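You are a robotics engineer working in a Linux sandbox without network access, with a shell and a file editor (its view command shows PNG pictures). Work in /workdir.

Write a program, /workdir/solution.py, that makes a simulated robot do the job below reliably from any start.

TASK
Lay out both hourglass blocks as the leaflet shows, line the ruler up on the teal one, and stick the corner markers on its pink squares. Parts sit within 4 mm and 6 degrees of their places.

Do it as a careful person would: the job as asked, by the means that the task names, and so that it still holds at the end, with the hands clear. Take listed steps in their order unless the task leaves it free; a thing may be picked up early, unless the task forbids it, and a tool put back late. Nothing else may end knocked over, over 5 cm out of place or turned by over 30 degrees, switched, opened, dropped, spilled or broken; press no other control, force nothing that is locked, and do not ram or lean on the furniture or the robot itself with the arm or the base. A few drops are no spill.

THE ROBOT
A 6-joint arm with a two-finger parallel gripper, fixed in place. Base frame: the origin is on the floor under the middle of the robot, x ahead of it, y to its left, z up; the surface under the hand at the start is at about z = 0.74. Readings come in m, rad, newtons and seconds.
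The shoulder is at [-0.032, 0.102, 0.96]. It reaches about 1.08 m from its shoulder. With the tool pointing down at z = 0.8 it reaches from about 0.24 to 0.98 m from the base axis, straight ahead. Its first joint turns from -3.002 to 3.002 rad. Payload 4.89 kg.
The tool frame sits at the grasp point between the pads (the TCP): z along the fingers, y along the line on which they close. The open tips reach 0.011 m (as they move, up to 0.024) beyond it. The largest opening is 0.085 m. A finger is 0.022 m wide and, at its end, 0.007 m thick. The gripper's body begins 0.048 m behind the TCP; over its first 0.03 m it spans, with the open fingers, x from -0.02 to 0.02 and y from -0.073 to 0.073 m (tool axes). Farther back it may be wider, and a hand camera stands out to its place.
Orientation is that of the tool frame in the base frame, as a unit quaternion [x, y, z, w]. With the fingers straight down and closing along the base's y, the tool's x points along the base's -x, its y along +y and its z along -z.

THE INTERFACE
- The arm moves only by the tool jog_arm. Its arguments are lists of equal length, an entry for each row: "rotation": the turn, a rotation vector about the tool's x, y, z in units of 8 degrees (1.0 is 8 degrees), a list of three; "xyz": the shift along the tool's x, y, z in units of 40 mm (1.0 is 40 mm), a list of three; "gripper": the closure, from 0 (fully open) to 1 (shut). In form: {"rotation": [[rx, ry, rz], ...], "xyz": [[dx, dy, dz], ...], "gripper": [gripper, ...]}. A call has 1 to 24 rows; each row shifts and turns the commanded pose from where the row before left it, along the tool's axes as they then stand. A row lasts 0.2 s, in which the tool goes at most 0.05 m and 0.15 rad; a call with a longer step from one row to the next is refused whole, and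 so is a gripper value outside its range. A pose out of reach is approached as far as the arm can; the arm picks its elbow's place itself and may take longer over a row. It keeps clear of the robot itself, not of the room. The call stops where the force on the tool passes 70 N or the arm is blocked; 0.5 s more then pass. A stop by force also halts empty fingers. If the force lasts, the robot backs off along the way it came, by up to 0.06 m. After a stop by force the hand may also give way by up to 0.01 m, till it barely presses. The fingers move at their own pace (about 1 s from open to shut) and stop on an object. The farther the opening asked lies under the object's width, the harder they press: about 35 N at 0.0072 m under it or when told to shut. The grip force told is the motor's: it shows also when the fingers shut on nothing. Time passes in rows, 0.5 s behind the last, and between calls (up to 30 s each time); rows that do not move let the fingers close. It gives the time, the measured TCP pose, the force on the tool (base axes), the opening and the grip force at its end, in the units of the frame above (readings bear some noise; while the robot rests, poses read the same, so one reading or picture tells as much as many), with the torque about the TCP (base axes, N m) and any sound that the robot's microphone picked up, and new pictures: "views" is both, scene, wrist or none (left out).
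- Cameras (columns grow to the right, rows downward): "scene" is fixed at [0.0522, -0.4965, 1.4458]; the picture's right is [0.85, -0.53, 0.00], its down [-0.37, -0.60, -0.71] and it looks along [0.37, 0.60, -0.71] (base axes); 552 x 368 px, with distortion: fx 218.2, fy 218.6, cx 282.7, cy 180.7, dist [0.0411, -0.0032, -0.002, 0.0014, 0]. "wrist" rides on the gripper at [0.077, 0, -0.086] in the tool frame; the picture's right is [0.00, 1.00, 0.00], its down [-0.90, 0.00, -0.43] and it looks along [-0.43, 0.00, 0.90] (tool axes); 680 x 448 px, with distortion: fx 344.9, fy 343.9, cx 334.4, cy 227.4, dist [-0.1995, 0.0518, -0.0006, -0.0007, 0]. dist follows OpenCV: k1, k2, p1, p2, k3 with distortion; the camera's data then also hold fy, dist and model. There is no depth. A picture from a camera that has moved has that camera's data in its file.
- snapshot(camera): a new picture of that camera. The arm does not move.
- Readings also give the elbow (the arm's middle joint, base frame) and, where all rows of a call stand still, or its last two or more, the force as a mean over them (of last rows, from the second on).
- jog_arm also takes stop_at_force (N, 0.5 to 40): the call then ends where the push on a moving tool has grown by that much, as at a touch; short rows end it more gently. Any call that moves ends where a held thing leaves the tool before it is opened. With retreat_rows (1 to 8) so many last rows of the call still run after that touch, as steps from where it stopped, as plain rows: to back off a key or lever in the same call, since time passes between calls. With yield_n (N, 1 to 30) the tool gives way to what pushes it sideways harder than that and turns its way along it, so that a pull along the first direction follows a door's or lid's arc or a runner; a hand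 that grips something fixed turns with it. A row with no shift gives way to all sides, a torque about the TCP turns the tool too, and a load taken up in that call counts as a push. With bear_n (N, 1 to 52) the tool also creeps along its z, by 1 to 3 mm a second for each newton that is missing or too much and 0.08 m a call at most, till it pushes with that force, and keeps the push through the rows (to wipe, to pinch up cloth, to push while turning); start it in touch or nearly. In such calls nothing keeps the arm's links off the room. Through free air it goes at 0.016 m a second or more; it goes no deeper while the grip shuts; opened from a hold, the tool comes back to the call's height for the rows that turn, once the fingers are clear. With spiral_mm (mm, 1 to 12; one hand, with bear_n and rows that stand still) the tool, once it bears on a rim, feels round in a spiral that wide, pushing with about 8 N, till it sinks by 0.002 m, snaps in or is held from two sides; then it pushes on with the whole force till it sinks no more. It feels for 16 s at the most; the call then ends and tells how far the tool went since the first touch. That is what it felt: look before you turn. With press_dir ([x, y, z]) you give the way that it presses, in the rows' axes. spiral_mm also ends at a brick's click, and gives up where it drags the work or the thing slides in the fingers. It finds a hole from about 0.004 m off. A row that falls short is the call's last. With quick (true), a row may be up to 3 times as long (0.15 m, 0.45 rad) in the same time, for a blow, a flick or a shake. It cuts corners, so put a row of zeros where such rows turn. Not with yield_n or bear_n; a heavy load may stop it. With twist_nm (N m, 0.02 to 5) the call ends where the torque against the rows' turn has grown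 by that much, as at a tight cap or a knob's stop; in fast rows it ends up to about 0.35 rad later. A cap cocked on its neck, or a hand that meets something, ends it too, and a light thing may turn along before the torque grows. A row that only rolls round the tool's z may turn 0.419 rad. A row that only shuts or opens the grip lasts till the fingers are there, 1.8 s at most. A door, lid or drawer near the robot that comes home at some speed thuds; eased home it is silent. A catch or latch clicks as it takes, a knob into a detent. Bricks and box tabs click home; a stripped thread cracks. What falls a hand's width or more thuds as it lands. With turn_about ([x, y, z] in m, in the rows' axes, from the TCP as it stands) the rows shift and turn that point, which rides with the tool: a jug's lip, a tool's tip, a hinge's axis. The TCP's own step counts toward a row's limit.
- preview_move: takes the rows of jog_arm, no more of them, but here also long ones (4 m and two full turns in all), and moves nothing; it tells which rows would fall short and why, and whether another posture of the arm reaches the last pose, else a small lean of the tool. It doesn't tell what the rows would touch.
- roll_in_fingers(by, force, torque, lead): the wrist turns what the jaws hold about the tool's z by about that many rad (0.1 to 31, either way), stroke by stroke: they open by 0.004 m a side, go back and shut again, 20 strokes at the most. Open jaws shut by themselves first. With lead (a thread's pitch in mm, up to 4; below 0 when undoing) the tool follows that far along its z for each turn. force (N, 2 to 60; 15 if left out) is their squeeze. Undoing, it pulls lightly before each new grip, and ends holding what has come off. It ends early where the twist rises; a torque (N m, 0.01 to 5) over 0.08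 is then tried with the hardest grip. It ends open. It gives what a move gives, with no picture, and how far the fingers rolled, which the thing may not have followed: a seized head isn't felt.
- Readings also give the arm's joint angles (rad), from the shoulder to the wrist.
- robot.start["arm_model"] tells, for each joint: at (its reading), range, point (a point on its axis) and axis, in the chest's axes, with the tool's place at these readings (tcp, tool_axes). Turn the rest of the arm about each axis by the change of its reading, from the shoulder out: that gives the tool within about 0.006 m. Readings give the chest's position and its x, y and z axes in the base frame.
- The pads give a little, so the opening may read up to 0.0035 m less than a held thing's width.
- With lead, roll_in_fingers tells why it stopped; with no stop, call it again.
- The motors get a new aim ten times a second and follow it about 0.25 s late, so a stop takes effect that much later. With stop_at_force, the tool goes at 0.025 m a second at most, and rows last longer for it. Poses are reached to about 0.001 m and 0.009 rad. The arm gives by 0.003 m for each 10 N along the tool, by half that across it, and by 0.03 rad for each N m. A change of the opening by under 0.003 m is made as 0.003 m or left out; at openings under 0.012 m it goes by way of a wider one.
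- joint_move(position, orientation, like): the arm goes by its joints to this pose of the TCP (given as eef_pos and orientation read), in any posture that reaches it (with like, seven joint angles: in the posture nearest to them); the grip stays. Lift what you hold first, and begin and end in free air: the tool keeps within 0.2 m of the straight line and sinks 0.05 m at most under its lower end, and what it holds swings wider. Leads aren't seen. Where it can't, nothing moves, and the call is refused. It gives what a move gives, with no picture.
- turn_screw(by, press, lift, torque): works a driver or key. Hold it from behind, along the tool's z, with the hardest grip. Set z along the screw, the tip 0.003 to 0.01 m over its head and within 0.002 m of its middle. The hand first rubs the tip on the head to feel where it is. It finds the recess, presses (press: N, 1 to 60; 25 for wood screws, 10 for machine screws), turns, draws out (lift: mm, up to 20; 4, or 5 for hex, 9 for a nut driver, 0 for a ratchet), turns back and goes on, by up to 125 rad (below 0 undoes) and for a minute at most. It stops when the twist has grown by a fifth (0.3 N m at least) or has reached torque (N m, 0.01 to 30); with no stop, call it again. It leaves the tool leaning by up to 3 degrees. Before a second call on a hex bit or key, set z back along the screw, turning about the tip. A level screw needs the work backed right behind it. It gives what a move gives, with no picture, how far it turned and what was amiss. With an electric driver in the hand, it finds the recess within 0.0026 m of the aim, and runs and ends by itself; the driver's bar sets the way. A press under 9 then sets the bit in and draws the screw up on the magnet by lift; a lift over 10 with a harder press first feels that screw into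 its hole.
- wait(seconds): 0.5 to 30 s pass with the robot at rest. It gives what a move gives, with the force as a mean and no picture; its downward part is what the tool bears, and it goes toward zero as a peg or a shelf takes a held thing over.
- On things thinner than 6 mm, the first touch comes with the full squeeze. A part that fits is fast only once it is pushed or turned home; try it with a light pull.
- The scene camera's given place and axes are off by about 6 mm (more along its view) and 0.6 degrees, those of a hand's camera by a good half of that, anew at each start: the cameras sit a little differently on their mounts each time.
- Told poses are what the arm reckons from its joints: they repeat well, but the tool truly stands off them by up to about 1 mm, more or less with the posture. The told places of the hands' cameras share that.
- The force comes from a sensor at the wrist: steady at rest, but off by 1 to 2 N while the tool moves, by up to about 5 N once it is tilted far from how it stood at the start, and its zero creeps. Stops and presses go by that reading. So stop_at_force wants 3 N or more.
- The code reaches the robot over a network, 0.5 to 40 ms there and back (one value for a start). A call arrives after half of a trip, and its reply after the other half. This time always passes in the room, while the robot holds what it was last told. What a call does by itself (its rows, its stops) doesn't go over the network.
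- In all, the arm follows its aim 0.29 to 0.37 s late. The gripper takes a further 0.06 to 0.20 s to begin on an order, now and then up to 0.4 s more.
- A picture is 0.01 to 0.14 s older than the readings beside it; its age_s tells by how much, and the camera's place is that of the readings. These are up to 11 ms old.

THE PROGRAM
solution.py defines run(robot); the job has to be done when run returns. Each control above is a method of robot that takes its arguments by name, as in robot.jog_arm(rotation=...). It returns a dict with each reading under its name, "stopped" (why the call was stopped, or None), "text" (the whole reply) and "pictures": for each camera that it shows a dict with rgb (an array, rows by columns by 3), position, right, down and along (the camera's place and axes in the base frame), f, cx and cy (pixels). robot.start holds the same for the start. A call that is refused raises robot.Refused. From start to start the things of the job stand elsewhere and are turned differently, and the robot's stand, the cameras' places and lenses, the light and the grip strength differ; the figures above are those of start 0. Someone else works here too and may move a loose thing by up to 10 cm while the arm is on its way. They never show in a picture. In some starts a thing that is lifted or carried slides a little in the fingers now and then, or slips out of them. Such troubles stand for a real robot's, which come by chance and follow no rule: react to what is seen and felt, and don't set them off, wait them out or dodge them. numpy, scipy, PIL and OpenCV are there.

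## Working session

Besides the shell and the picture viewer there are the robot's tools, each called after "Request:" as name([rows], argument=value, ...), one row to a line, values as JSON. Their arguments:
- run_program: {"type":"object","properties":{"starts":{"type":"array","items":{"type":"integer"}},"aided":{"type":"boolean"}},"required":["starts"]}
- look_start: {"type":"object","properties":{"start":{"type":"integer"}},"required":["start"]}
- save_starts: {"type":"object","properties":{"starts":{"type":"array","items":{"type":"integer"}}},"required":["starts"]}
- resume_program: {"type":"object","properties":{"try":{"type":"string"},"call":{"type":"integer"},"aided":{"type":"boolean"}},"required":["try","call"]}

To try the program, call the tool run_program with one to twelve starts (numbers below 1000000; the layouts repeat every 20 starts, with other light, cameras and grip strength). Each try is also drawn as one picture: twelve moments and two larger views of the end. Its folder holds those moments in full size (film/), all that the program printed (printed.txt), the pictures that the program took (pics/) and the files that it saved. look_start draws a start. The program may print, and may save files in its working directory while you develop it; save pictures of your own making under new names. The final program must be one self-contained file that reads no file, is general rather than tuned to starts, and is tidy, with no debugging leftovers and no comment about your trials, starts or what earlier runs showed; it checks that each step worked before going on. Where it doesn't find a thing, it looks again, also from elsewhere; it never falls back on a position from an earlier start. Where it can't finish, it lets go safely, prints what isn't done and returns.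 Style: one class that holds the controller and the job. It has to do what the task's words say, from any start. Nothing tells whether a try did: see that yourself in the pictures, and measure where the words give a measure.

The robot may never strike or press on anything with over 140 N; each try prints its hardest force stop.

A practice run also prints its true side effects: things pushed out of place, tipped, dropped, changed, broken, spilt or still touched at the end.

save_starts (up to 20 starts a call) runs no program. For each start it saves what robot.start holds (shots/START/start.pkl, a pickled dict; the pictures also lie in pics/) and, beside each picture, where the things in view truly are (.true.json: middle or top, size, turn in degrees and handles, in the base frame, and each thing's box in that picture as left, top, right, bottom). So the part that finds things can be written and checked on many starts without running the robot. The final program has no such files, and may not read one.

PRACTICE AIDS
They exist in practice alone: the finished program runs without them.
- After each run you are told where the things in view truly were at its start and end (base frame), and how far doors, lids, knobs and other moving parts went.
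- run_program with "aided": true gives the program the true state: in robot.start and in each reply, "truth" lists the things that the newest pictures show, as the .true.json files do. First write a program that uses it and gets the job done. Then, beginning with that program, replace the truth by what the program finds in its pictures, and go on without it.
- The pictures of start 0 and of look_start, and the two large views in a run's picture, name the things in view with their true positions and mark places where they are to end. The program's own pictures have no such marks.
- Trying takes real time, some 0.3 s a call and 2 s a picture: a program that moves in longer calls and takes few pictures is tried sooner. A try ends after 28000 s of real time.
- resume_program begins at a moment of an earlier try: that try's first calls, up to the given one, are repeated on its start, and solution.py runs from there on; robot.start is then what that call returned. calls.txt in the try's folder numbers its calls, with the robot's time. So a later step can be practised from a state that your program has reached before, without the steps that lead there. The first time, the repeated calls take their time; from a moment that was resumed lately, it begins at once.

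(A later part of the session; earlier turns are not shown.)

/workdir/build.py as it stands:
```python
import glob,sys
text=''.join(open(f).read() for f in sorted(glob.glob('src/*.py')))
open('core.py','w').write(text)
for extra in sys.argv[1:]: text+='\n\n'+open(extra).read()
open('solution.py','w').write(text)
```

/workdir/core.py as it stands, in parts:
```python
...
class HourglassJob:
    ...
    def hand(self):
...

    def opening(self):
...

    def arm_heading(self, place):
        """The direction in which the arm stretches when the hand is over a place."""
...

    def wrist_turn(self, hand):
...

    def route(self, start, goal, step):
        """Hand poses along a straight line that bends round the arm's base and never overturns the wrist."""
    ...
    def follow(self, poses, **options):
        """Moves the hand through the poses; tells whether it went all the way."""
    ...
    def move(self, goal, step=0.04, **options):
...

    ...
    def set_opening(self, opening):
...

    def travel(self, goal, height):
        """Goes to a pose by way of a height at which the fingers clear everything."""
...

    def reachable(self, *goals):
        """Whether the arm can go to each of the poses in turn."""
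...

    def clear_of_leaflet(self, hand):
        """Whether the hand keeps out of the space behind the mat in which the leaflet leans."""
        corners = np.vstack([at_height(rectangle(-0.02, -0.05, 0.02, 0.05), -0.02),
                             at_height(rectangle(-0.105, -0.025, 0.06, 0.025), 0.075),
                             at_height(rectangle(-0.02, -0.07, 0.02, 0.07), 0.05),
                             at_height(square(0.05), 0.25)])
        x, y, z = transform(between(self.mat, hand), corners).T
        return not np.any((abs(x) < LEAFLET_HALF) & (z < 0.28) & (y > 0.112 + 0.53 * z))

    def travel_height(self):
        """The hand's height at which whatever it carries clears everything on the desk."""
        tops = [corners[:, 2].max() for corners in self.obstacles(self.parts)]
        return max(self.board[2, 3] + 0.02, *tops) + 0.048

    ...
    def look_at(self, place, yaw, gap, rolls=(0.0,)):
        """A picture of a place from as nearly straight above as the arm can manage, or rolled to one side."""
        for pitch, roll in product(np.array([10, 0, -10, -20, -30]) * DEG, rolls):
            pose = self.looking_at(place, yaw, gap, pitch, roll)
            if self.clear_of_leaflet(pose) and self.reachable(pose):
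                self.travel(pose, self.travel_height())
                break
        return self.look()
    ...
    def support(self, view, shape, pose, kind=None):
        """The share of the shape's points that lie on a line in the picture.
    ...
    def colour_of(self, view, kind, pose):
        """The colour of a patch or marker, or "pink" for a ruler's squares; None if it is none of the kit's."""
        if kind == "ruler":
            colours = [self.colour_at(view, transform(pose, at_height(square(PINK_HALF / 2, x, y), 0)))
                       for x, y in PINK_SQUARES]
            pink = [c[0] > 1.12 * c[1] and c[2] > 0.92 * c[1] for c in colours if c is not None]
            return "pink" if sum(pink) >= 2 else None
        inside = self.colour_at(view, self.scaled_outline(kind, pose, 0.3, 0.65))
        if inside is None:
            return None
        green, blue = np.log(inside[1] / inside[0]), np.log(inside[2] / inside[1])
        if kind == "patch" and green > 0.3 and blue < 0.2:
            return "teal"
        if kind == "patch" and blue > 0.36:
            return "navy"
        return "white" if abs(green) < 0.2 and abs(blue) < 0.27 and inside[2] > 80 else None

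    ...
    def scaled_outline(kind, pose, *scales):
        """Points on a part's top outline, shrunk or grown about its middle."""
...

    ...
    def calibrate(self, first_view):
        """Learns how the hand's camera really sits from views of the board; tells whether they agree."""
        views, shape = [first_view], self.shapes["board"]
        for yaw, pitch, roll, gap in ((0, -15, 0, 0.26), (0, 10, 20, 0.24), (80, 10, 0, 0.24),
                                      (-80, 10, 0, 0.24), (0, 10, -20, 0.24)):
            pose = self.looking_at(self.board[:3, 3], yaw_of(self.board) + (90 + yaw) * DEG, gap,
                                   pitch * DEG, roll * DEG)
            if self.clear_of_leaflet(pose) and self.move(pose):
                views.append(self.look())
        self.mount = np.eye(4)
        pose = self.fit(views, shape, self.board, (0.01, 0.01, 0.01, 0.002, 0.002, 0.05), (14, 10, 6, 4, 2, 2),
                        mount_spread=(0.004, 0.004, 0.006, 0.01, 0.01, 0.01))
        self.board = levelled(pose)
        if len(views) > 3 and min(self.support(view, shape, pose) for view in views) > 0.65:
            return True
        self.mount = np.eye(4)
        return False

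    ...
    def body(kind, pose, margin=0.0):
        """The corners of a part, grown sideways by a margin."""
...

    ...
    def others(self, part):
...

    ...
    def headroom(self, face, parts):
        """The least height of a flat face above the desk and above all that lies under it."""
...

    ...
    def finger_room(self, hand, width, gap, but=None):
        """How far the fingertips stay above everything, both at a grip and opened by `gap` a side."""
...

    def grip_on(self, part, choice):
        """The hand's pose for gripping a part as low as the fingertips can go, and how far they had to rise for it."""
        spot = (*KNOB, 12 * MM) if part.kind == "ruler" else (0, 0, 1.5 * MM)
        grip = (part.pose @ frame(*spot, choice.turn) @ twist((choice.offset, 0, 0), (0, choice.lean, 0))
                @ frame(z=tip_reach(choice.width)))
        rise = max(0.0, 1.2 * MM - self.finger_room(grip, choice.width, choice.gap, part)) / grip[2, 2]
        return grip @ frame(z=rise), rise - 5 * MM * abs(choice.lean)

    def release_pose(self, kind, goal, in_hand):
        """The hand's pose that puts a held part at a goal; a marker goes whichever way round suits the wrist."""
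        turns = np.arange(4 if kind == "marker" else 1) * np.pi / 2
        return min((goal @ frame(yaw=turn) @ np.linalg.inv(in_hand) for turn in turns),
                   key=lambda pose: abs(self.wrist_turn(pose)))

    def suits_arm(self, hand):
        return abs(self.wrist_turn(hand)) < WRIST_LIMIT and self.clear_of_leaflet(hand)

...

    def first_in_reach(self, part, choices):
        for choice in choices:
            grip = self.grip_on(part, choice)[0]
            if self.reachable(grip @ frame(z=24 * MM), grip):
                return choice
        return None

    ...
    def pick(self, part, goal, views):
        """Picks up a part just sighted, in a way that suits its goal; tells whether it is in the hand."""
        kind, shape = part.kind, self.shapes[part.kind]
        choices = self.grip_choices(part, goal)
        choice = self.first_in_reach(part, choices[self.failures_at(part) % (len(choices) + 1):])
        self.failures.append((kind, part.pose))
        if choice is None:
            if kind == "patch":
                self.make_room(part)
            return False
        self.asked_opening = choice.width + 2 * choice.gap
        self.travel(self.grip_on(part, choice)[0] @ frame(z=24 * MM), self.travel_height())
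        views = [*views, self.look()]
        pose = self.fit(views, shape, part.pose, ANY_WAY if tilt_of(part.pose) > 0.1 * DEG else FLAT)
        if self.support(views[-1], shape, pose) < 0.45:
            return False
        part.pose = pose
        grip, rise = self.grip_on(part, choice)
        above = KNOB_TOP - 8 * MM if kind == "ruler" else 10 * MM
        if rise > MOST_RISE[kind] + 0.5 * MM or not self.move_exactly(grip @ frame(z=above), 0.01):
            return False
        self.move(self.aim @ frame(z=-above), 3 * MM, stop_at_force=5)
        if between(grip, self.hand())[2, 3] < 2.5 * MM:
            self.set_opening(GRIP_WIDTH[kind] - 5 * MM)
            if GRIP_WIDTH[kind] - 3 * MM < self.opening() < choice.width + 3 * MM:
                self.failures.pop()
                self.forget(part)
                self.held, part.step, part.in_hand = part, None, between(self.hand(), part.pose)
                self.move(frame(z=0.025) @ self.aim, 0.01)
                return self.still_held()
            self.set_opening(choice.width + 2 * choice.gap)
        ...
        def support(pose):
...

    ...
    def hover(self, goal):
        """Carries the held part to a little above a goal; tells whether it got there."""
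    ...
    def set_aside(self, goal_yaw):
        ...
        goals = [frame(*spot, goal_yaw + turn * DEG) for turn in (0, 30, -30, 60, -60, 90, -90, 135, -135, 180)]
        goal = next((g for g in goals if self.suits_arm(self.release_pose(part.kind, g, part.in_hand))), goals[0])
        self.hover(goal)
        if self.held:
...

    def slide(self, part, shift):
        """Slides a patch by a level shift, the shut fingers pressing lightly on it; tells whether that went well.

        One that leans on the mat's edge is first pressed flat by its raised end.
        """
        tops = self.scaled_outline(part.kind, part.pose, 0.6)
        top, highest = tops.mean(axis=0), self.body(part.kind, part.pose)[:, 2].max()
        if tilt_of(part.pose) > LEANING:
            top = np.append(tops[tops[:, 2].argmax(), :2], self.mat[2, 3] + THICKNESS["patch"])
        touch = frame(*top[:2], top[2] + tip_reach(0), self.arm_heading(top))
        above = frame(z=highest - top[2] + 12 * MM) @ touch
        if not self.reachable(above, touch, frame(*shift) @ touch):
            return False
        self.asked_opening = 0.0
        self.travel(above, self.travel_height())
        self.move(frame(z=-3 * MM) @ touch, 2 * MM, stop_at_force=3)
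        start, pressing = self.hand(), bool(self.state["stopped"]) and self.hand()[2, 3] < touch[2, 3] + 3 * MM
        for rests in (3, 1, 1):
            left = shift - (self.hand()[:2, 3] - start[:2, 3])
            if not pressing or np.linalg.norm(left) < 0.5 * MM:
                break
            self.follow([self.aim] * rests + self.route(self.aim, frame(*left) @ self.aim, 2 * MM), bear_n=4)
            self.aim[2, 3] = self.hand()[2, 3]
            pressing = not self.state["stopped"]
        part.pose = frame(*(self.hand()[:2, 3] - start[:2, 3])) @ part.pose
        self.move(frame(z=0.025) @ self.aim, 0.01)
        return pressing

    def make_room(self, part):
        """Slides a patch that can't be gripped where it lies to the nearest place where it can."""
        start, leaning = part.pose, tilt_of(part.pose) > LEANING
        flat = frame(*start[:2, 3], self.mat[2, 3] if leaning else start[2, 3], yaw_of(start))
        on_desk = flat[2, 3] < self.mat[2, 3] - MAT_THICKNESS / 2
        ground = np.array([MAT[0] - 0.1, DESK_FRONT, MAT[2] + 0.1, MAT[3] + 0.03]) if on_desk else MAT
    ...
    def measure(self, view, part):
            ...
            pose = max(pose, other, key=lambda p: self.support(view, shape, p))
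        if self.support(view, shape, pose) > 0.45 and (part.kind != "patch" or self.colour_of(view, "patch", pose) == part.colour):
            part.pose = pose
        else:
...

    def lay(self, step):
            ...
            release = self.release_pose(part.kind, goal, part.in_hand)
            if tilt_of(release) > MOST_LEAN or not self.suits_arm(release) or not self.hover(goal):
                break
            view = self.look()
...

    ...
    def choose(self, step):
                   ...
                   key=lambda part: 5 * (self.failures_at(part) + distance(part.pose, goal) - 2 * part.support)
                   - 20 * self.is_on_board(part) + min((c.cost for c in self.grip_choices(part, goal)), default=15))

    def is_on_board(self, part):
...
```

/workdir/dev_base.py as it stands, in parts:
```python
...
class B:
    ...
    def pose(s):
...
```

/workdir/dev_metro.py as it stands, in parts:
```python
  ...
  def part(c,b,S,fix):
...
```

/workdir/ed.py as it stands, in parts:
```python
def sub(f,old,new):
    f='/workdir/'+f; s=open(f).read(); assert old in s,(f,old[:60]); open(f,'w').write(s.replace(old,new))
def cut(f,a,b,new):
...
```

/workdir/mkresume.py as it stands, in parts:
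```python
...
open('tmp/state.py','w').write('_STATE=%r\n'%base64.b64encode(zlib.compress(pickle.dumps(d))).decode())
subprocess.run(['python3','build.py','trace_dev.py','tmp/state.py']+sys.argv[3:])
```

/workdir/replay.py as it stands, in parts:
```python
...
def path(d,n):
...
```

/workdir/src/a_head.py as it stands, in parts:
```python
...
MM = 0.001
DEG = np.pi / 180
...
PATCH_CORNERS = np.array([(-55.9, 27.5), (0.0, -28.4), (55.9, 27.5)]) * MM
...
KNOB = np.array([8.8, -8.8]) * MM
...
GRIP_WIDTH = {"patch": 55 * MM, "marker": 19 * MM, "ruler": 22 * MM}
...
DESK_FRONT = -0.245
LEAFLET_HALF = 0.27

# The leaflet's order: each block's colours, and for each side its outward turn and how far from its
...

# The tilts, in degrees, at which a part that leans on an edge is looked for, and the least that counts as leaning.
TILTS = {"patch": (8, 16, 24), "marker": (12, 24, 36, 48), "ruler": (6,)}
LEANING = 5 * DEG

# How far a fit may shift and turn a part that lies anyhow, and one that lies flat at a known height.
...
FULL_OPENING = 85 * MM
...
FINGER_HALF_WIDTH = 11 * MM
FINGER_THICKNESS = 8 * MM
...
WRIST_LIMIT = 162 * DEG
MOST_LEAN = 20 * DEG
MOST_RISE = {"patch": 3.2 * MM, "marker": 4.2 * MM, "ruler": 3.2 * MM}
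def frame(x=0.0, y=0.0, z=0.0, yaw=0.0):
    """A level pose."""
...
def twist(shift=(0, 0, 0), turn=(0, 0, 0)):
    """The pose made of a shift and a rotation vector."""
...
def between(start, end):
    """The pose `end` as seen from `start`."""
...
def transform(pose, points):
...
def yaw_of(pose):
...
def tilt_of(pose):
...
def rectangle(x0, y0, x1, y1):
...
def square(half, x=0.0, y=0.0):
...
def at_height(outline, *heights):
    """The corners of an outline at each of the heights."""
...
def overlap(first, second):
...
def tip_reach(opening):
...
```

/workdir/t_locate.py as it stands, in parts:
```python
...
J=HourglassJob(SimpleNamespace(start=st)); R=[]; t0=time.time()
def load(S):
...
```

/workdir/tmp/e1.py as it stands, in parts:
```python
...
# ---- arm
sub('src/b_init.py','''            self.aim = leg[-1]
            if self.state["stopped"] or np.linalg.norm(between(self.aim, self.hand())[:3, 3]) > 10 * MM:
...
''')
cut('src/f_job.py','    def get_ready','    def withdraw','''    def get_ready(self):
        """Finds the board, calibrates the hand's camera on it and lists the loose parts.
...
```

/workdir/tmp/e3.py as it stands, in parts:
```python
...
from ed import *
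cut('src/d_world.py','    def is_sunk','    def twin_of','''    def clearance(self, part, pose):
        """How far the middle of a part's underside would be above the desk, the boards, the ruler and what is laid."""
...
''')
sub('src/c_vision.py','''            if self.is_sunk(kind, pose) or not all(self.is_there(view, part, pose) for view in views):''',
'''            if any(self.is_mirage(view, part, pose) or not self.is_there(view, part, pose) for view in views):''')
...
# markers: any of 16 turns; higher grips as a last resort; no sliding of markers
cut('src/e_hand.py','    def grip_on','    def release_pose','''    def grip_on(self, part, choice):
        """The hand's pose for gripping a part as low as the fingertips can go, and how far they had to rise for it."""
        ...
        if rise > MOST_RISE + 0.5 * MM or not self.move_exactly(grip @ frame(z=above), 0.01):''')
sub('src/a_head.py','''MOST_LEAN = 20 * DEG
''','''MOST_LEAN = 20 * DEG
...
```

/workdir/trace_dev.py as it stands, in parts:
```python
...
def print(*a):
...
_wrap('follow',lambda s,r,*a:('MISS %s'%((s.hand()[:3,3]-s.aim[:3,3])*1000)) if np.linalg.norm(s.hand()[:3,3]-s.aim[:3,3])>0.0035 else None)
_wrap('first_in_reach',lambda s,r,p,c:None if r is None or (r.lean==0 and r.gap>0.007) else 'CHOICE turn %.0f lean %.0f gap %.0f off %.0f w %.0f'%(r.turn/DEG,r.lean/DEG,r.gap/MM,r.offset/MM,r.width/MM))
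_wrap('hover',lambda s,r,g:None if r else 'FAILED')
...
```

```bash
cd /workdir && cat > tmp/e4.py <<'E'
import sys; sys.path.insert(0,'/workdir')
from ed import *
sub('src/a_head.py','LEAFLET_HALF = 0.27\n','LEAFLET_HALF = 0.3\nLEAFLET_FOOT = 0.116\n')
sub('src/a_head.py''','''# The tilts, in degrees, at which a part that leans on an edge is looked for, and the least that counts as leaning.
TILTS = {"patch": (8, 16, 24), "marker": (12, 24, 36, 48), "ruler": (6,)}
LEANING = 5 * DEG
''','''# The tilts, in degrees, at which a part that leans on an edge is looked for.
TILTS = {"patch": (8, 16, 24), "marker": (12, 24, 36, 48), "ruler": (6,)}
''')
cut('src/b_init.py','    def clear_of_leaflet','    def travel_height','''    def leaflet_overlap(self, hand, opening):
        """How far the hand reaches into the space behind the mat in which the leaflet may lean."""
        tip, side = tip_reach(opening), opening / 2 + FINGER_THICKNESS
        corners = np.vstack([at_height(rectangle(-0.012, -side, 0.012, side), -tip),
                             at_height(rectangle(-0.021, -side - 0.027, 0.021, side + 0.027), 0.037 - tip),
                             at_height(rectangle(-0.105, -0.025, 0.06, 0.025), 0.075),
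                             at_height(square(0.05), 0.25)])
        x, y, z = transform(between(self.mat, hand), corners).T
        return np.max((y - LEAFLET_FOOT - 0.53 * z)[(abs(x) < LEAFLET_HALF) & (z < 0.28)], initial=0.0)

    def can_look_from(self, hand):
        return self.leaflet_overlap(hand, FULL_OPENING) == 0 and self.reachable(hand)

''')
sub('src/b_init.py','''            if self.clear_of_leaflet(pose) and self.reachable(pose):''','''            if self.can_look_from(pose):''')
sub('src/d_world.py','''            if self.clear_of_leaflet(pose) and self.move(pose):''','''            if self.can_look_from(pose) and self.move(pose):''')
sub('src/c_vision.py','''        if kind == "patch" and green > 0.3 and blue < 0.2:
            return "teal"
        if kind == "patch" and blue > 0.36:''','''        if kind == "patch" and green > 0.3 and blue < 0.27:
            return "teal"
        if kind == "patch" and blue > 0.32:''')
sub('src/c_vision.py','''abs(green) < 0.2 and abs(blue) < 0.27 and inside[2] > 80''','''abs(green) < 0.24 and abs(blue) < 0.27 and inside[2] > 80''')
cut('src/e_hand.py','    def grip_on','    def release_pose','''    def grip_on(self, part, choice):
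        """The hand's pose for gripping a part as low as the fingertips can go, and how far they had to rise for it."""
        grip = part.pose @ choice.spot @ twist(turn=(0, choice.lean, 0)) @ frame(z=tip_reach(choice.width))
        rise = max(0.0, 1.2 * MM - self.finger_room(grip, choice.width, choice.gap, part)) / grip[2, 2]
        return grip @ frame(z=rise), rise - 5 * MM * abs(choice.lean)

''')
cut('src/e_hand.py','    def suits_arm','    def first_in_reach','''    def suits_arm(self, hand, opening):
        return abs(self.wrist_turn(hand)) < WRIST_LIMIT and self.leaflet_overlap(hand, opening) < 20 * MM

    @staticmethod
    def grip_spots(kind):
        """Where on a part the fingertips can go, each with the width gripped there.

        The ruler is taken by its knob and a marker by its sides or corners. A patch is taken by its
        apex and long side or, just to get it out of a tight place, across one of its sharp corners.
        """
        turns = np.linspace(0, 2 * np.pi, {"patch": 2, "marker": 16, "ruler": 8}[kind], endpoint=False)
        if kind == "ruler":
            return [(frame(*KNOB, 12 * MM, turn), GRIP_WIDTH[kind]) for turn in turns]
        widths = GRIP_WIDTH[kind] * (abs(np.cos(turns)) + abs(np.sin(turns)))
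        spots = [(frame(z=1.5 * MM, yaw=turn), width) for turn, width in zip(turns, widths)]
        if kind == "patch":
            corners = (frame(*PATCH_CORNERS[0], 1.5 * MM, -22.5 * DEG), frame(*PATCH_CORNERS[2], 1.5 * MM, 202.5 * DEG))
            spots += [(corner @ frame(x=depth - FINGER_HALF_WIDTH, yaw=turn), 2 * depth * np.tan(22.5 * DEG))
                      for corner, depth, turn in product(corners, (58 * MM, 36 * MM), turns)]
        return spots

    def grip_cost(self, part, choice, goal):
        """How awkward a way to grip a part is, and to put it at its goal; infinite if there is no room for it."""
        (grip, rise), opening = self.grip_on(part, choice), choice.width + 2 * choice.gap
        if rise > MOST_RISE[part.kind] or not self.suits_arm(grip, opening):
            return np.inf
        release = self.release_pose(part.kind, goal, between(grip, part.pose))
        regrip = choice.width < GRIP_WIDTH[part.kind] - MM or not self.suits_arm(release, choice.width)
        cramped = (8 * MM - choice.gap + abs(choice.offset) + 2 * abs(choice.width - GRIP_WIDTH[part.kind])
                   + 4 * max(0.0, rise) + 4 * self.leaflet_overlap(grip, opening))
        return ((self.wrist_turn(grip) ** 2 + self.wrist_turn(release) ** 2) / 5 + 20 * regrip
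                + cramped / (3 * MM) + 10 * abs(choice.lean) + 12 * abs(grip[2, 1]))

    def grip_choices(self, part, goal):
        """The ways to grip a part for which the fingers and the wrist have room, the best first.

        The hand may lean about the closing line, to stand upright on a leaning part or to gain reach.
        """
        fits = np.array([(8, 0), (5, 0), (3, 0)] + [(4, -7), (4, 7)] * (part.kind == "marker")) * MM
        choices = []
        for spot, width in self.grip_spots(part.kind):
            slope = (part.pose @ spot)[2]
            leans = np.arctan2(slope[0], slope[2]) + np.array([0, -15, 15]) * DEG
            for lean in (0.0, *leans[abs(leans) > 4 * DEG]):
                options = [SimpleNamespace(spot=spot @ frame(x=offset), lean=lean, width=width, gap=gap, offset=offset)
                           for gap, offset in fits]
                for option in options:
                    option.cost = self.grip_cost(part, option, goal)
                choices.append(min(options, key=lambda option: option.cost))
        return sorted((choice for choice in choices if choice.cost < np.inf), key=lambda choice: choice.cost)

''')
sub('src/e_hand.py','''            if kind == "patch":
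                self.make_room(part)
            return False''','''            if kind == "patch" and abs(part.pose[2, 3] - self.board[2, 3]) < MM:
                self.make_room(part)
            return False''')
sub('src/e_hand.py','''            self.set_opening(GRIP_WIDTH[kind] - 5 * MM)
            if GRIP_WIDTH[kind] - 3 * MM < self.opening() < choice.width + 3 * MM:''','''            narrowest = min(choice.width, GRIP_WIDTH[kind])
            self.set_opening(narrowest - 5 * MM)
            if narrowest - 3 * MM < self.opening() < choice.width + 3 * MM:''')
sub('src/e_hand.py','''        goal = next((g for g in goals if self.suits_arm(self.release_pose(part.kind, g, part.in_hand))), goals[0])
''','''        goal = next((goal for goal in goals
                     if self.suits_arm(self.release_pose(part.kind, goal, part.in_hand), self.opening())), goals[0])
''')
cut('src/e_hand.py','    def slide',None,'''    def slide(self, part, shift):
        """Slides a patch over the board, the shut fingers pressing lightly on it; tells whether that went well."""
        top = self.scaled_outline(part.kind, part.pose, 1).mean(axis=0)
        touch = frame(*top[:2], top[2] + tip_reach(0), self.arm_heading(top))
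        self.asked_opening = 0.0
        self.travel(frame(z=12 * MM) @ touch, self.travel_height())
        self.move(frame(z=-3 * MM) @ touch, 2 * MM, stop_at_force=3)
        start, pressing = self.hand(), bool(self.state["stopped"]) and self.hand()[2, 3] < touch[2, 3] + 3 * MM
        for rests in (3, 1, 1):
            left = shift - (self.hand()[:2, 3] - start[:2, 3])
            if not pressing or np.linalg.norm(left) < 0.5 * MM:
                break
            self.follow([self.aim] * rests + self.route(self.aim, frame(*left) @ self.aim, 2 * MM), bear_n=4)
            pressing = not self.state["stopped"]
            self.aim[2, 3] = self.hand()[2, 3] - 1.5 * MM * pressing
        part.pose = frame(*(self.hand()[:2, 3] - start[:2, 3])) @ part.pose
        self.move(frame(z=0.025) @ self.aim, 0.01)
        return pressing

    def make_room(self, part):
        """Slides a patch that can't be gripped where it lies on the board to the nearest place where it can."""
        underside, start = at_height(PATCH_CORNERS * 0.95, 0), part.pose
        for reach, way in product((0.014, 0.026, 0.04), yaw_of(self.board) + np.arange(0, 360, 22.5) * DEG):
            shift = reach * np.array([np.cos(way), np.sin(way)])
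            stages = [frame(*shift * share) @ start for share in (0.3, 0.6, 1.0)]
            if all(abs(self.headroom(transform(stage, underside), self.others(part))) < MM for stage in stages):
                part.pose = stages[-1]
                roomy = self.is_on_board(part) and self.grip_choices(part, part.pose)
                part.pose = start
                if roomy:
                    self.slide(part, shift)
                    return
''')
sub('src/f_job.py','''            if tilt_of(release) > MOST_LEAN or not self.suits_arm(release) or not self.hover(goal):
                break''','''            by_corner = self.opening() < GRIP_WIDTH[part.kind] - 3 * MM
            if by_corner or tilt_of(release) > MOST_LEAN or not self.suits_arm(release, self.opening()):
                break
            if not self.hover(goal):
                break''')
sub('src/f_job.py','default=15))','default=40))')
sub('src/f_job.py','''        if self.support(view, shape, pose) > 0.45 and (part.kind != "patch" or self.colour_of(view, "patch", pose) == part.colour):
''','''        under_ruler = any(p.kind == "ruler" and overlap(self.body(p.kind, p.pose), pose[None, :3, 3] + at_height(square(MM), 0))
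                          for p in others)
        if self.support(view, shape, pose) > 0.45 and (part.kind != "patch" or under_ruler
                                                       or self.colour_of(view, "patch", pose) == part.colour):
''')
sub('trace_dev.py',"'CHOICE turn %.0f lean %.0f gap %.0f off %.0f w %.0f'%(r.turn/DEG,","'CHOICE turn %.0f lean %.0f gap %.0f off %.0f w %.0f'%(yaw_of(r.spot)/DEG,")
sub('trace_dev.py',"(r.lean==0 and r.gap>0.007)","(r.lean==0 and r.gap>0.007 and r.cost<20)")
E
python3 tmp/e4.py && python3 build.py trace_dev.py && grep -n "clear_of_leaflet\|LEANING\|suits_arm" core.py | cut -c1-140; python3 - <<'E'
import pickle,glob,numpy as np,time
from core import *
# z of hand against z of the aim after bear_n
out=[]
for d in glob.glob('runs/015_start21[0237]'):
    st,L=pickle.load(open(d+'/log.pkl','rb'))
    for a,b in zip(L,L[1:]):
        if a[1].get('bear_n') and not b[1].get('bear_n') and b[0]=='jog_arm': out.append((b[2]['eef_pos'][2]-a[2]['eef_pos'][2])*1000-25)
print(np.percentile(out,[0,10,50,90,100]).round(1))
from t_locate import *
for f in ('014_start9','014_start6'):
  for S in pk.load(open(f'tmp/sights/{f}.pkl','rb')):
    if S['old'] is None: continue
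    load(S); p=S['part']; p.pose=S['old']; t=time.time(); C=J.grip_choices(p,J.board)
    if tilt_of(p.pose)>0.1 or C[0].cost>2: print(S['n'],p.kind,len(C),'%.2fs'%(time.time()-t),[(round(yaw_of(c.spot)/DEG),round(c.lean/DEG),round(c.gap/MM),round(c.width/MM),round(c.cost,1)) for c in C[:3]])
E
```

```text
910:    def suits_arm(self, hand, opening):
934:        if rise > MOST_RISE[part.kind] or not self.suits_arm(grip, opening):
937:        regrip = choice.width < GRIP_WIDTH[part.kind] - MM or not self.suits_arm(release, choice.width)
1086:                     if self.suits_arm(self.release_pose(part.kind, goal, part.in_hand), self.opening())), goals[0])
1208:            if by_corner or tilt_of(release) > MOST_LEAN or not self.suits_arm(release, self.opening()):
[-3.5 -2.2 -1.6 -1.1 -0.6]
22 marker 0 0.55s []
252 patch 30 0.25s [(0, 0, 8, 55, np.float64(2.3)), (180, 0, 8, 55, np.float64(3.1)), (0, -15, 8, 55, np.float64(7.0))]
344 marker 48 0.78s [(90, 6, 8, 19, np.float64(1.4)), (90, 0, 8, 19, np.float64(2.0)), (0, 0, 8, 19, np.float64(4.2))]
359 marker 2 0.77s [(-23, -8, 8, 25, np.float64(11.6)), (158, 8, 8, 25, np.float64(12.5))]
365 marker 6 0.62s [(0, 0, 8, 19, np.float64(5.6)), (180, 0, 8, 19, np.float64(7.0)), (-23, 0, 8, 25, np.float64(9.3))]
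378 marker 8 0.63s [(0, 0, 8, 19, np.float64(5.0)), (180, 0, 8, 19, np.float64(6.3)), (-23, 0, 8, 25, np.float64(9.2))]
390 marker 8 0.65s [(0, 0, 8, 19, np.float64(5.8)), (180, 0, 8, 19, np.float64(7.2)), (0, -11, 3, 19, np.float64(8.4))]
404 marker 8 0.65s [(0, 0, 5, 19, np.float64(6.4)), (0, -15, 3, 19, np.float64(7.5)), (180, 0, 5, 19, np.float64(7.7))]
421 marker 30 0.78s [(90, 11, 8, 19, np.float64(4.0)), (-90, -11, 8, 19, np.float64(4.6)), (90, 0, 8, 19, np.float64(6.3))]
480 marker 15 0.64s [(0, 0, 8, 19, np.float64(4.9)), (90, 0, 8, 19, np.float64(5.1)), (180, 0, 8, 19, np.float64(5.9))]
519 marker 35 0.78s [(23, 0, 8, 25, np.float64(5.5)), (0, -10, 8, 19, np.float64(6.9)), (0, 0, 4, 19, np.float64(7.4))]
61 patch 4 0.24s [(22, 0, 8, 30, np.float64(40.5)), (-23, 0, 8, 30, np.float64(40.9)), (22, 17, 8, 30, np.float64(41.2))]
96 patch 19 0.24s [(180, 0, 8, 55, np.float64(5.6)), (158, 0, 8, 48, np.float64(27.3)), (-158, 0, 8, 48, np.float64(28.1))]
134 patch 30 0.25s [(0, 0, 8, 55, np.float64(2.5)), (180, 0, 8, 55, np.float64(2.9)), (0, 15, 8, 55, np.float64(7.3))]
167 patch 30 0.26s [(0, 0, 8, 55, np.float64(2.2)), (180, 0, 8, 55, np.float64(2.6)), (0, -14, 8, 55, np.float64(3.8))]
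270 patch 24 0.29s [(0, 0, 8, 55, np.float64(1.6)), (0, -5, 8, 55, np.float64(2.4)), (0, 10, 8, 55, np.float64(3.3))]
295 patch 30 0.26s [(0, 0, 8, 55, np.float64(2.5)), (180, 0, 8, 55, np.float64(2.8)), (0, 15, 8, 55, np.float64(7.3))]
376 marker 36 0.81s [(180, 0, 8, 19, np.float64(1.9)), (0, 0, 8, 19, np.float64(2.2)), (180, -18, 8, 19, np.float64(3.7))]
```

```bash
cd /workdir && python3 build.py && wc -l solution.py && cat solution.py | sed -n 1,420p
```

```text
1342 solution.py
"""Lays out two hourglass blocks, lines the ruler up on the teal one and sticks on its corner markers.

Poses are 4x4 matrices in the base frame unless their name says otherwise. The layout board's frame
lies in the middle of its top, x to the right and y toward the back fence. A part's frame lies in the
middle of its underside; a patch's apex points along its -y. The hand's frame is the tool's, turned
upright: z points away from the fingers and x away from the camera.
"""
from itertools import product
from types import SimpleNamespace

import cv2
import numpy as np
from scipy.spatial.transform import Rotation

MM = 0.001
DEG = np.pi / 180
UP = np.array([0.0, 0.0, 1.0])
HAND_TO_TOOL = np.diag([-1.0, 1.0, -1.0, 1.0])

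# The kit.
INCH = 25.4 * MM
BLOCK = 4.5 * INCH
BLOCK_CENTRES = ((-92.85 * MM, 12.85 * MM), (62.15 * MM, 12.85 * MM))
BOARD = np.array([(-165, -90), (165, -90), (165, 90), (-165, 90)]) * MM
BOARD_THICKNESS = 12 * MM
MAT_THICKNESS = 8 * MM
DESK_HEIGHT = 0.74
FENCES = np.array([(-157.7, 70.4, 161.4, 77.6), (-157.7, -44.2, -150.5, 70.4),
                   (-2.7, -44.2, 4.6, 70.4)]) * MM
FENCE_HEIGHT = 4 * MM
PATCH_CORNERS = np.array([(-55.9, 27.5), (0.0, -28.4), (55.9, 27.5)]) * MM
PATCH_FROM_CENTRE = 29.15 * MM
RULER_HALF = 3 * INCH
PINK_SQUARES = np.array([(48.1, 66.2), (48.1, -48.1), (-66.2, -48.1)]) * MM
PINK_HALF = 10 * MM
KNOB = np.array([8.8, -8.8]) * MM
KNOB_TOP = 27 * MM
MARKER_HALF = 9.4 * MM
THICKNESS = {"patch": 8 * MM, "marker": 9 * MM, "ruler": 3 * MM}
OUTLINE = {"patch": PATCH_CORNERS,
           "marker": np.array([(-1, -1), (1, -1), (1, 1), (-1, 1)]) * MARKER_HALF,
           "ruler": np.array([(-1, -1), (1, -1), (1, 1), (-1, 1)]) * RULER_HALF}
GRIP_WIDTH = {"patch": 55 * MM, "marker": 19 * MM, "ruler": 22 * MM}
MAT = np.array([-0.42, -0.21, 0.42, 0.10])
DESK_FRONT = -0.245
LEAFLET_HALF = 0.3
LEAFLET_FOOT = 0.116

# The leaflet's order: each block's colours, and for each side its outward turn and how far from its
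# place a patch is set down so that the fingers have room. From there it is slid home.
BLOCK_COLOURS = (("navy", "white", "navy", "white"), ("white", "teal", "white", "teal"))
SIDES = (("left", 90 * DEG, (13 * MM, -4 * MM)), ("back", 0.0, (18 * MM, -13 * MM)),
         ("right", -90 * DEG, (14 * MM, -12 * MM)), ("front", 180 * DEG, (0.0, -25 * MM)))

# How near its place a part is brought, and how near it has to be in the end.
GOOD = {"patch": (2.0 * MM, 2.5 * DEG), "ruler": (1.8 * MM, 1.0 * DEG), "marker": (1.8 * MM, 3.5 * DEG)}
ALLOWED = (3.2 * MM, 4.5 * DEG)
SLIDING = (45 * MM, 2.5 * DEG)

# The tilts, in degrees, at which a part that leans on an edge is looked for.
TILTS = {"patch": (8, 16, 24), "marker": (12, 24, 36, 48), "ruler": (6,)}

# How far a fit may shift and turn a part that lies anyhow, and one that lies flat at a known height.
ANY_WAY = (0.005, 0.005, 0.005, 0.15, 0.15, 0.1)
FLAT = (0.005, 0.005, 0, 0, 0, 0.1)

# The hand: how far the fingertips reach beyond the TCP at each opening, and where the camera rides.
FULL_OPENING = 85 * MM
TIP_REACH = np.array([(0, 23.9), (21, 24.1), (34, 23.1), (51, 20.9), (59, 19), (68, 17), (85, 11)]) * MM
FINGER_HALF_WIDTH = 11 * MM
FINGER_THICKNESS = 8 * MM
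CAMERA_PLACE = np.array([-0.077, 0.0, 0.086])
CAMERA_ALONG = np.array([0.43, 0.0, -0.903])
WRIST_LIMIT = 162 * DEG
MOST_LEAN = 20 * DEG
MOST_RISE = {"patch": 3.2 * MM, "marker": 4.2 * MM, "ruler": 3.2 * MM}


def frame(x=0.0, y=0.0, z=0.0, yaw=0.0):
    """A level pose."""
    c, s = np.cos(yaw), np.sin(yaw)
    return np.array([[c, -s, 0, x], [s, c, 0, y], [0, 0, 1, z], [0, 0, 0, 1.0]])


def twist(shift=(0, 0, 0), turn=(0, 0, 0)):
    """The pose made of a shift and a rotation vector."""
    pose = np.eye(4)
    pose[:3, :3] = cv2.Rodrigues(np.array(turn, float))[0]
    pose[:3, 3] = shift
    return pose


def between(start, end):
    """The pose `end` as seen from `start`."""
    return np.linalg.solve(start, end)


def transform(pose, points):
    return np.asarray(points, float) @ pose[:3, :3].T + pose[:3, 3]


def turn_of(pose):
    return Rotation.from_matrix(pose[:3, :3]).as_rotvec()


def yaw_of(pose):
    return np.arctan2(pose[1, 0] - pose[0, 1], pose[0, 0] + pose[1, 1])


def tilt_of(pose):
    return np.arccos(min(1.0, abs(pose[2, 2])))


def levelled(pose):
    return frame(*pose[:3, 3], yaw_of(pose))


def distance(first, second):
    """The level distance between two poses."""
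    return np.linalg.norm(first[:2, 3] - second[:2, 3])


def wrap(angle, period=2 * np.pi):
    return (angle + period / 2) % period - period / 2


def rectangle(x0, y0, x1, y1):
    return np.array([(x0, y0), (x1, y0), (x1, y1), (x0, y1)])


def square(half, x=0.0, y=0.0):
    return rectangle(x - half, y - half, x + half, y + half)


def at_height(outline, *heights):
    """The corners of an outline at each of the heights."""
    return np.array([(x, y, z) for z in heights for x, y in outline])


def shared(first, second):
    """The corners of the area that two convex sets of points share, seen from above."""
    hulls = [cv2.convexHull((points[:, :2] / MM).astype(np.float32)) for points in (first, second)]
    area, corners = cv2.intersectConvexConvex(*hulls)
    return corners.reshape(-1, 2) * MM if area > 0.5 else np.empty((0, 2))


def overlap(first, second):
    return len(shared(first, second)) > 0


def tip_reach(opening):
    return np.interp(opening, *TIP_REACH.T)


class HourglassJob:
    """The controller and the job."""

    def __init__(self, robot):
        self.robot = robot
        self.state = robot.start
        self.aim = self.hand()
        self.asked_opening = FULL_OPENING
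        self.mount = np.eye(4)
        self.shapes = self.kit_shapes()
        self.steps = self.leaflet_steps()
        self.board = None
        self.mat = None
        self.parts = []
        self.held = None
        self.failures = []
        self.unsearched = []
        self.base_axis = np.add(self.state["chest position"], robot.start["arm_model"]["point"][0])[:2]
        x, y = self.aim[:2, 3] - self.base_axis
        self.arm_offset = np.hypot(x, y) * np.sin(np.arctan2(y, x) - self.state["joint angles"][0])

    # ------------------------------------------------------------------ the arm

    def hand(self):
        turn = Rotation.from_quat(self.state["orientation"]).as_rotvec()
        return twist(self.state["eef_pos"], turn) @ HAND_TO_TOOL

    def opening(self):
        return self.state["grip_width"]

    def arm_heading(self, place):
        """The direction in which the arm stretches when the hand is over a place."""
        x, y = place[:2] - self.base_axis
        return np.arctan2(y, x) - np.arcsin(np.clip(self.arm_offset / np.hypot(x, y), -1, 1))

    def wrist_turn(self, hand):
        return wrap(yaw_of(hand) - self.arm_heading(hand[:3, 3]))

    def route(self, start, goal, step):
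        """Hand poses along a straight line that bends round the arm's base and never overturns the wrist."""
        ends = np.array([start[:3, 3], goal[:3, 3]])
        nearest = min(0.32, *np.linalg.norm(ends[:, :2] - self.base_axis, axis=1))
        turns = [self.wrist_turn(start), self.wrist_turn(goal)]
        leans = np.array([turn_of(between(levelled(pose), pose)) for pose in (start, goal)])

        def pose_at(share):
            place = ends[0] + share * (ends[1] - ends[0])
            outward = place[:2] - self.base_axis
            place[:2] = self.base_axis + outward * max(1.0, nearest / np.linalg.norm(outward))
            yaw = self.arm_heading(place) + turns[0] + share * (turns[1] - turns[0])
            return frame(*place, yaw) @ twist(turn=leans[0] + share * (leans[1] - leans[0]))

        count = 1
        while True:
            poses = [pose_at(share) for share in np.linspace(0, 1, count + 1)]
            steps = [between(a, b) for a, b in zip(poses, poses[1:])]
            excess = max(max(np.linalg.norm(s[:3, 3]) / step, np.linalg.norm(turn_of(s)) / 0.13) for s in steps)
            if excess <= 1:
                return poses[1:]
            count = int(np.ceil(count * excess))

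    def rows(self, poses):
        """The arguments of jog_arm that lead from each pose to the next."""
        steps = [between(a @ HAND_TO_TOOL, b @ HAND_TO_TOOL) for a, b in zip(poses, poses[1:])]
        return {"xyz": [(s[:3, 3] / 0.04).tolist() for s in steps],
                "rotation": [(turn_of(s) / (8 * DEG)).tolist() for s in steps],
                "gripper": [float(np.clip(1 - self.asked_opening / FULL_OPENING, 0, 1))] * len(steps)}

    def follow(self, poses, **options):
        """Moves the hand through the poses; tells whether it went all the way."""
        for first in range(0, len(poses), 24):
            leg = poses[first:first + 24]
            self.state = self.robot.jog_arm(**self.rows([self.aim, *leg]), **options)
            self.aim = self.hand() if self.state["stopped"] else leg[-1]
            if self.state["stopped"] or np.linalg.norm(between(self.aim, self.hand())[:3, 3]) > 10 * MM:
                return False
        return True

    def move(self, goal, step=0.04, **options):
        return self.follow(self.route(self.aim, goal, step) + [goal], **options)

    def move_exactly(self, goal, step=0.04):
        """Moves, then takes out what the joints' stickiness has left over; tells whether the hand is there."""
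        arrived = self.move(goal, step)
        for _ in range(3):
            error = between(self.hand(), goal)
            if not arrived or np.linalg.norm(error[:3, 3]) < 0.7 * MM and np.linalg.norm(turn_of(error)) < 0.6 * DEG:
                break
            arrived = self.move(self.aim @ error)
        return arrived and distance(self.hand(), goal) < 2.5 * MM

    def set_opening(self, opening):
        self.asked_opening = min(opening, FULL_OPENING)
        self.follow([self.aim])

    def travel(self, goal, height):
        """Goes to a pose by way of a height at which the fingers clear everything."""
        if distance(self.aim, goal) < 0.02 and abs(wrap(yaw_of(goal) - yaw_of(self.aim))) < 10 * DEG:
            return self.move(goal)
        stops = [self.aim, *(frame(z=max(0.0, height - pose[2, 3])) @ pose for pose in (self.aim, goal)), goal]
        poses = [pose for a, b in zip(stops, stops[1:]) if not np.allclose(a, b) for pose in self.route(a, b, 0.04)]
        return self.follow(poses + [goal])

    def reachable(self, *goals):
        """Whether the arm can go to each of the poses in turn."""
        poses = [self.aim]
        for goal in goals:
            route = self.route(poses[-1], goal, 0.1)
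            poses += route[::-(len(route) // 8 + 1)][::-1]
        try:
            return "would fall short" not in self.robot.preview_move(**self.rows(poses))["text"]
        except self.robot.Refused:
            return False

    def leaflet_overlap(self, hand, opening):
        """How far the hand reaches into the space behind the mat in which the leaflet may lean."""
        tip, side = tip_reach(opening), opening / 2 + FINGER_THICKNESS
        corners = np.vstack([at_height(rectangle(-0.012, -side, 0.012, side), -tip),
                             at_height(rectangle(-0.021, -side - 0.027, 0.021, side + 0.027), 0.037 - tip),
                             at_height(rectangle(-0.105, -0.025, 0.06, 0.025), 0.075),
                             at_height(square(0.05), 0.25)])
        x, y, z = transform(between(self.mat, hand), corners).T
        return np.max((y - LEAFLET_FOOT - 0.53 * z)[(abs(x) < LEAFLET_HALF) & (z < 0.28)], initial=0.0)

    def can_look_from(self, hand):
        return self.leaflet_overlap(hand, FULL_OPENING) == 0 and self.reachable(hand)

    def travel_height(self):
        """The hand's height at which whatever it carries clears everything on the desk."""
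        tops = [corners[:, 2].max() for corners in self.obstacles(self.parts)]
        return max(self.board[2, 3] + 0.02, *tops) + 0.048

    @staticmethod
    def looking_at(place, yaw, gap, pitch=0.0, roll=0.0):
        """The hand's pose from which the camera sees a place, `gap` away, clear of the fingers."""
        hand = frame(yaw=yaw) @ twist(turn=(0, pitch, 0)) @ twist(turn=(roll, 0, 0))
        sight = transform(twist(turn=(0, 10 * DEG, 0)), CAMERA_ALONG)
        return twist(place - transform(hand, CAMERA_PLACE + gap * sight)) @ hand

    def look(self):
        return self.view_of(self.robot.snapshot(camera="wrist")["pictures"]["wrist"])

    def look_at(self, place, yaw, gap, rolls=(0.0,)):
        """A picture of a place from as nearly straight above as the arm can manage, or rolled to one side."""
        for pitch, roll in product(np.array([10, 0, -10, -20, -30]) * DEG, rolls):
            pose = self.looking_at(place, yaw, gap, pitch, roll)
            if self.can_look_from(pose):
                self.travel(pose, self.travel_height())
                break
        return self.look()
    # ------------------------------------------------------------------ shapes

    @staticmethod
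    def shape(lines, spacing):
        """Sample points along lines given as (from, to, kind, side).

        Kind is 0 for an edge, 1 for a bright line and -1 for a dark one. A line with a side shows
        only from that side.
        """
        rows = []
        for index, (start, end, kind, side) in enumerate(lines):
            start, end = np.array(start, float), np.array(end, float)
            length = np.linalg.norm(end - start)
            for share in np.linspace(0, 1, max(2, int(length / spacing)) + 4)[2:-2]:
                rows.append([*(start + share * (end - start)), *((end - start) / length), *side, kind, index])
        rows = np.array(rows)
        return SimpleNamespace(points=rows[:, :3], tangents=rows[:, 3:6], sides=rows[:, 6:9],
                               kinds=rows[:, 9], lines=rows[:, 10].astype(int))

    @staticmethod
    def ring(outline, z, kind=0, outside_only=False):
        """The lines round an anticlockwise outline."""
        return [((*a, z), (*b, z), kind, (b[1] - a[1], a[0] - b[0], 0) if outside_only else (0, 0, 0))
                for a, b in zip(outline, np.roll(outline, -1, axis=0))]

    def kit_shapes(self):
        """What the cameras see of each thing. A part's first lines run round its top."""
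        anywhere = (0, 0, 0)
        rim = self.ring(BOARD, 0)
        board = list(rim)
        for x, y in BLOCK_CENTRES:
            corners = at_height(square(BLOCK / 2, x, y), 0)
            board += [(corners[i], corners[j], 1, anywhere) for i, j in ((0, 1), (1, 2), (0, 2), (1, 3))]
        board += [((x * MM, -0.08, 0), (x * MM, 0.068, 0), 1, anywhere) for x in (-20.4, 132.0, 157.4)]
        board += [((-0.16, y * MM, 0), (0.16, y * MM, 0), 1, anywhere) for y in (-57.0, -82.4)]
        for fence in FENCES:
            for top, foot in zip(self.ring(rectangle(*fence), FENCE_HEIGHT, outside_only=True),
                                 self.ring(rectangle(*fence), 0, outside_only=True)):
                if np.linalg.norm(top[3]) > BLOCK / 2:
                    board += [foot, (*top[:3], -np.array(top[3]))]
        ruler = [line for x, y in PINK_SQUARES for line in self.ring(square(PINK_HALF, x, y), 0, -1)]
        for inches in range(1, 6):
            offset, end = inches * INCH - RULER_HALF, RULER_HALF if inches < 5 else INCH
            ruler += [((offset, RULER_HALF if inches < 5 else 2 * INCH, 0), (offset, -end, 0), -1, anywhere),
                      ((-RULER_HALF if inches < 5 else -2 * INCH, -offset, 0), (end, -offset, 0), -1, anywhere)]
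        ruler.append(((-RULER_HALF, RULER_HALF, 0), (0, 0, 0), -1, anywhere))

        def prism(outline, height):
            return self.ring(outline, height) + self.ring(outline, 0, outside_only=True)

        return {"rim": self.shape(rim, 6 * MM), "board": self.shape(board, 5 * MM),
                "patch": self.shape(prism(PATCH_CORNERS, THICKNESS["patch"]), 2.5 * MM),
                "marker": self.shape(prism(square(MARKER_HALF), THICKNESS["marker"]), 1.2 * MM),
                "ruler": self.shape(ruler, 3 * MM)}

    # ------------------------------------------------------------------ pictures

    def view_of(self, picture, on_hand=True):
        """A picture with its camera's data and a mask of what the hand hides."""
        axes = np.stack([picture["right"], picture["down"], picture["along"]], axis=1)
        told = twist(picture["position"], Rotation.from_matrix(axes).as_rotvec())
        rgb = np.asarray(picture["rgb"], np.float32)
        view = SimpleNamespace(
            rgb=rgb, told=told, on_hand=on_hand, hand=self.hand(), field=self.edge_field(rgb),
            focal=np.array([picture["f"], picture.get("fy", picture["f"])]),
            centre=np.array([picture["cx"], picture["cy"]]), lens=picture.get("dist", np.zeros(5)),
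            hidden=np.zeros(rgb.shape[:2], np.uint8))
        if on_hand:
            inner, tip = self.opening() / 2, tip_reach(self.opening())
            for side in (-1, 1):
                for half_x, near, far, back, front in ((0.013, -0.001, 0.010, 0.04, -0.001),
                                                       (0.015, 0.006, 0.02, 0.05, 0.012),
                                                       (0.021, -0.008, 0.035, 0.07, 0.037)):
                    outline = rectangle(-half_x, side * (inner + near), half_x, side * (inner + far))
                    self.hide(view, view.hidden, transform(view.hand, at_height(outline, back - tip, front - tip)))
            view.hidden[-16:] = 1
        return view

    def camera(self, view):
        return view.told @ self.mount if view.on_hand else view.told

    def project(self, view, points, camera=None):
        """The pixels at which points appear; far off the picture for points outside the lens's field."""
        camera = self.camera(view) if camera is None else camera
        local = (points - camera[:3, 3]) @ camera[:3, :3]
        depth = np.maximum(local[..., 2], 1e-3)
        x, y = local[..., 0] / depth, local[..., 1] / depth
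        k1, k2, p1, p2, k3 = view.lens
        r2 = np.minimum(x * x + y * y, 4.0)
        scale = 1 + r2 * (k1 + r2 * (k2 + r2 * k3))
        pixels = np.stack([x * scale + 2 * p1 * x * y + p2 * (r2 + 2 * x * x),
                           y * scale + p1 * (r2 + 2 * y * y) + 2 * p2 * x * y], axis=-1)
        return np.clip(pixels * view.focal + view.centre, -3000, 3000)

    def hide(self, view, mask, corners):
        """Marks in the mask what a convex body covers."""
        pairs = np.linspace(corners[:, None], corners[None], 5).reshape(-1, 3)
        cv2.fillConvexPoly(mask, cv2.convexHull(self.project(view, pairs).round().astype(np.int32)), 1)

    def behind(self, view, bodies):
        """The same view with what the bodies cover masked too."""
        masked = SimpleNamespace(**vars(view))
        masked.hidden = view.hidden.copy()
        for corners in bodies:
            self.hide(view, masked.hidden, corners)
        return masked

    @staticmethod
    def sample(image, pixels, border=0):
        """An image's values at an array of pixels."""
        grid = pixels.reshape(len(pixels), -1, 2).astype(np.float32)
        values = cv2.remap(image, grid, None, cv2.INTER_LINEAR, borderValue=border)
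        return values.reshape(pixels.shape[:-1] + image.shape[2:])

    def in_sight(self, view, pixels, margin=3):
        height, width = view.hidden.shape
```

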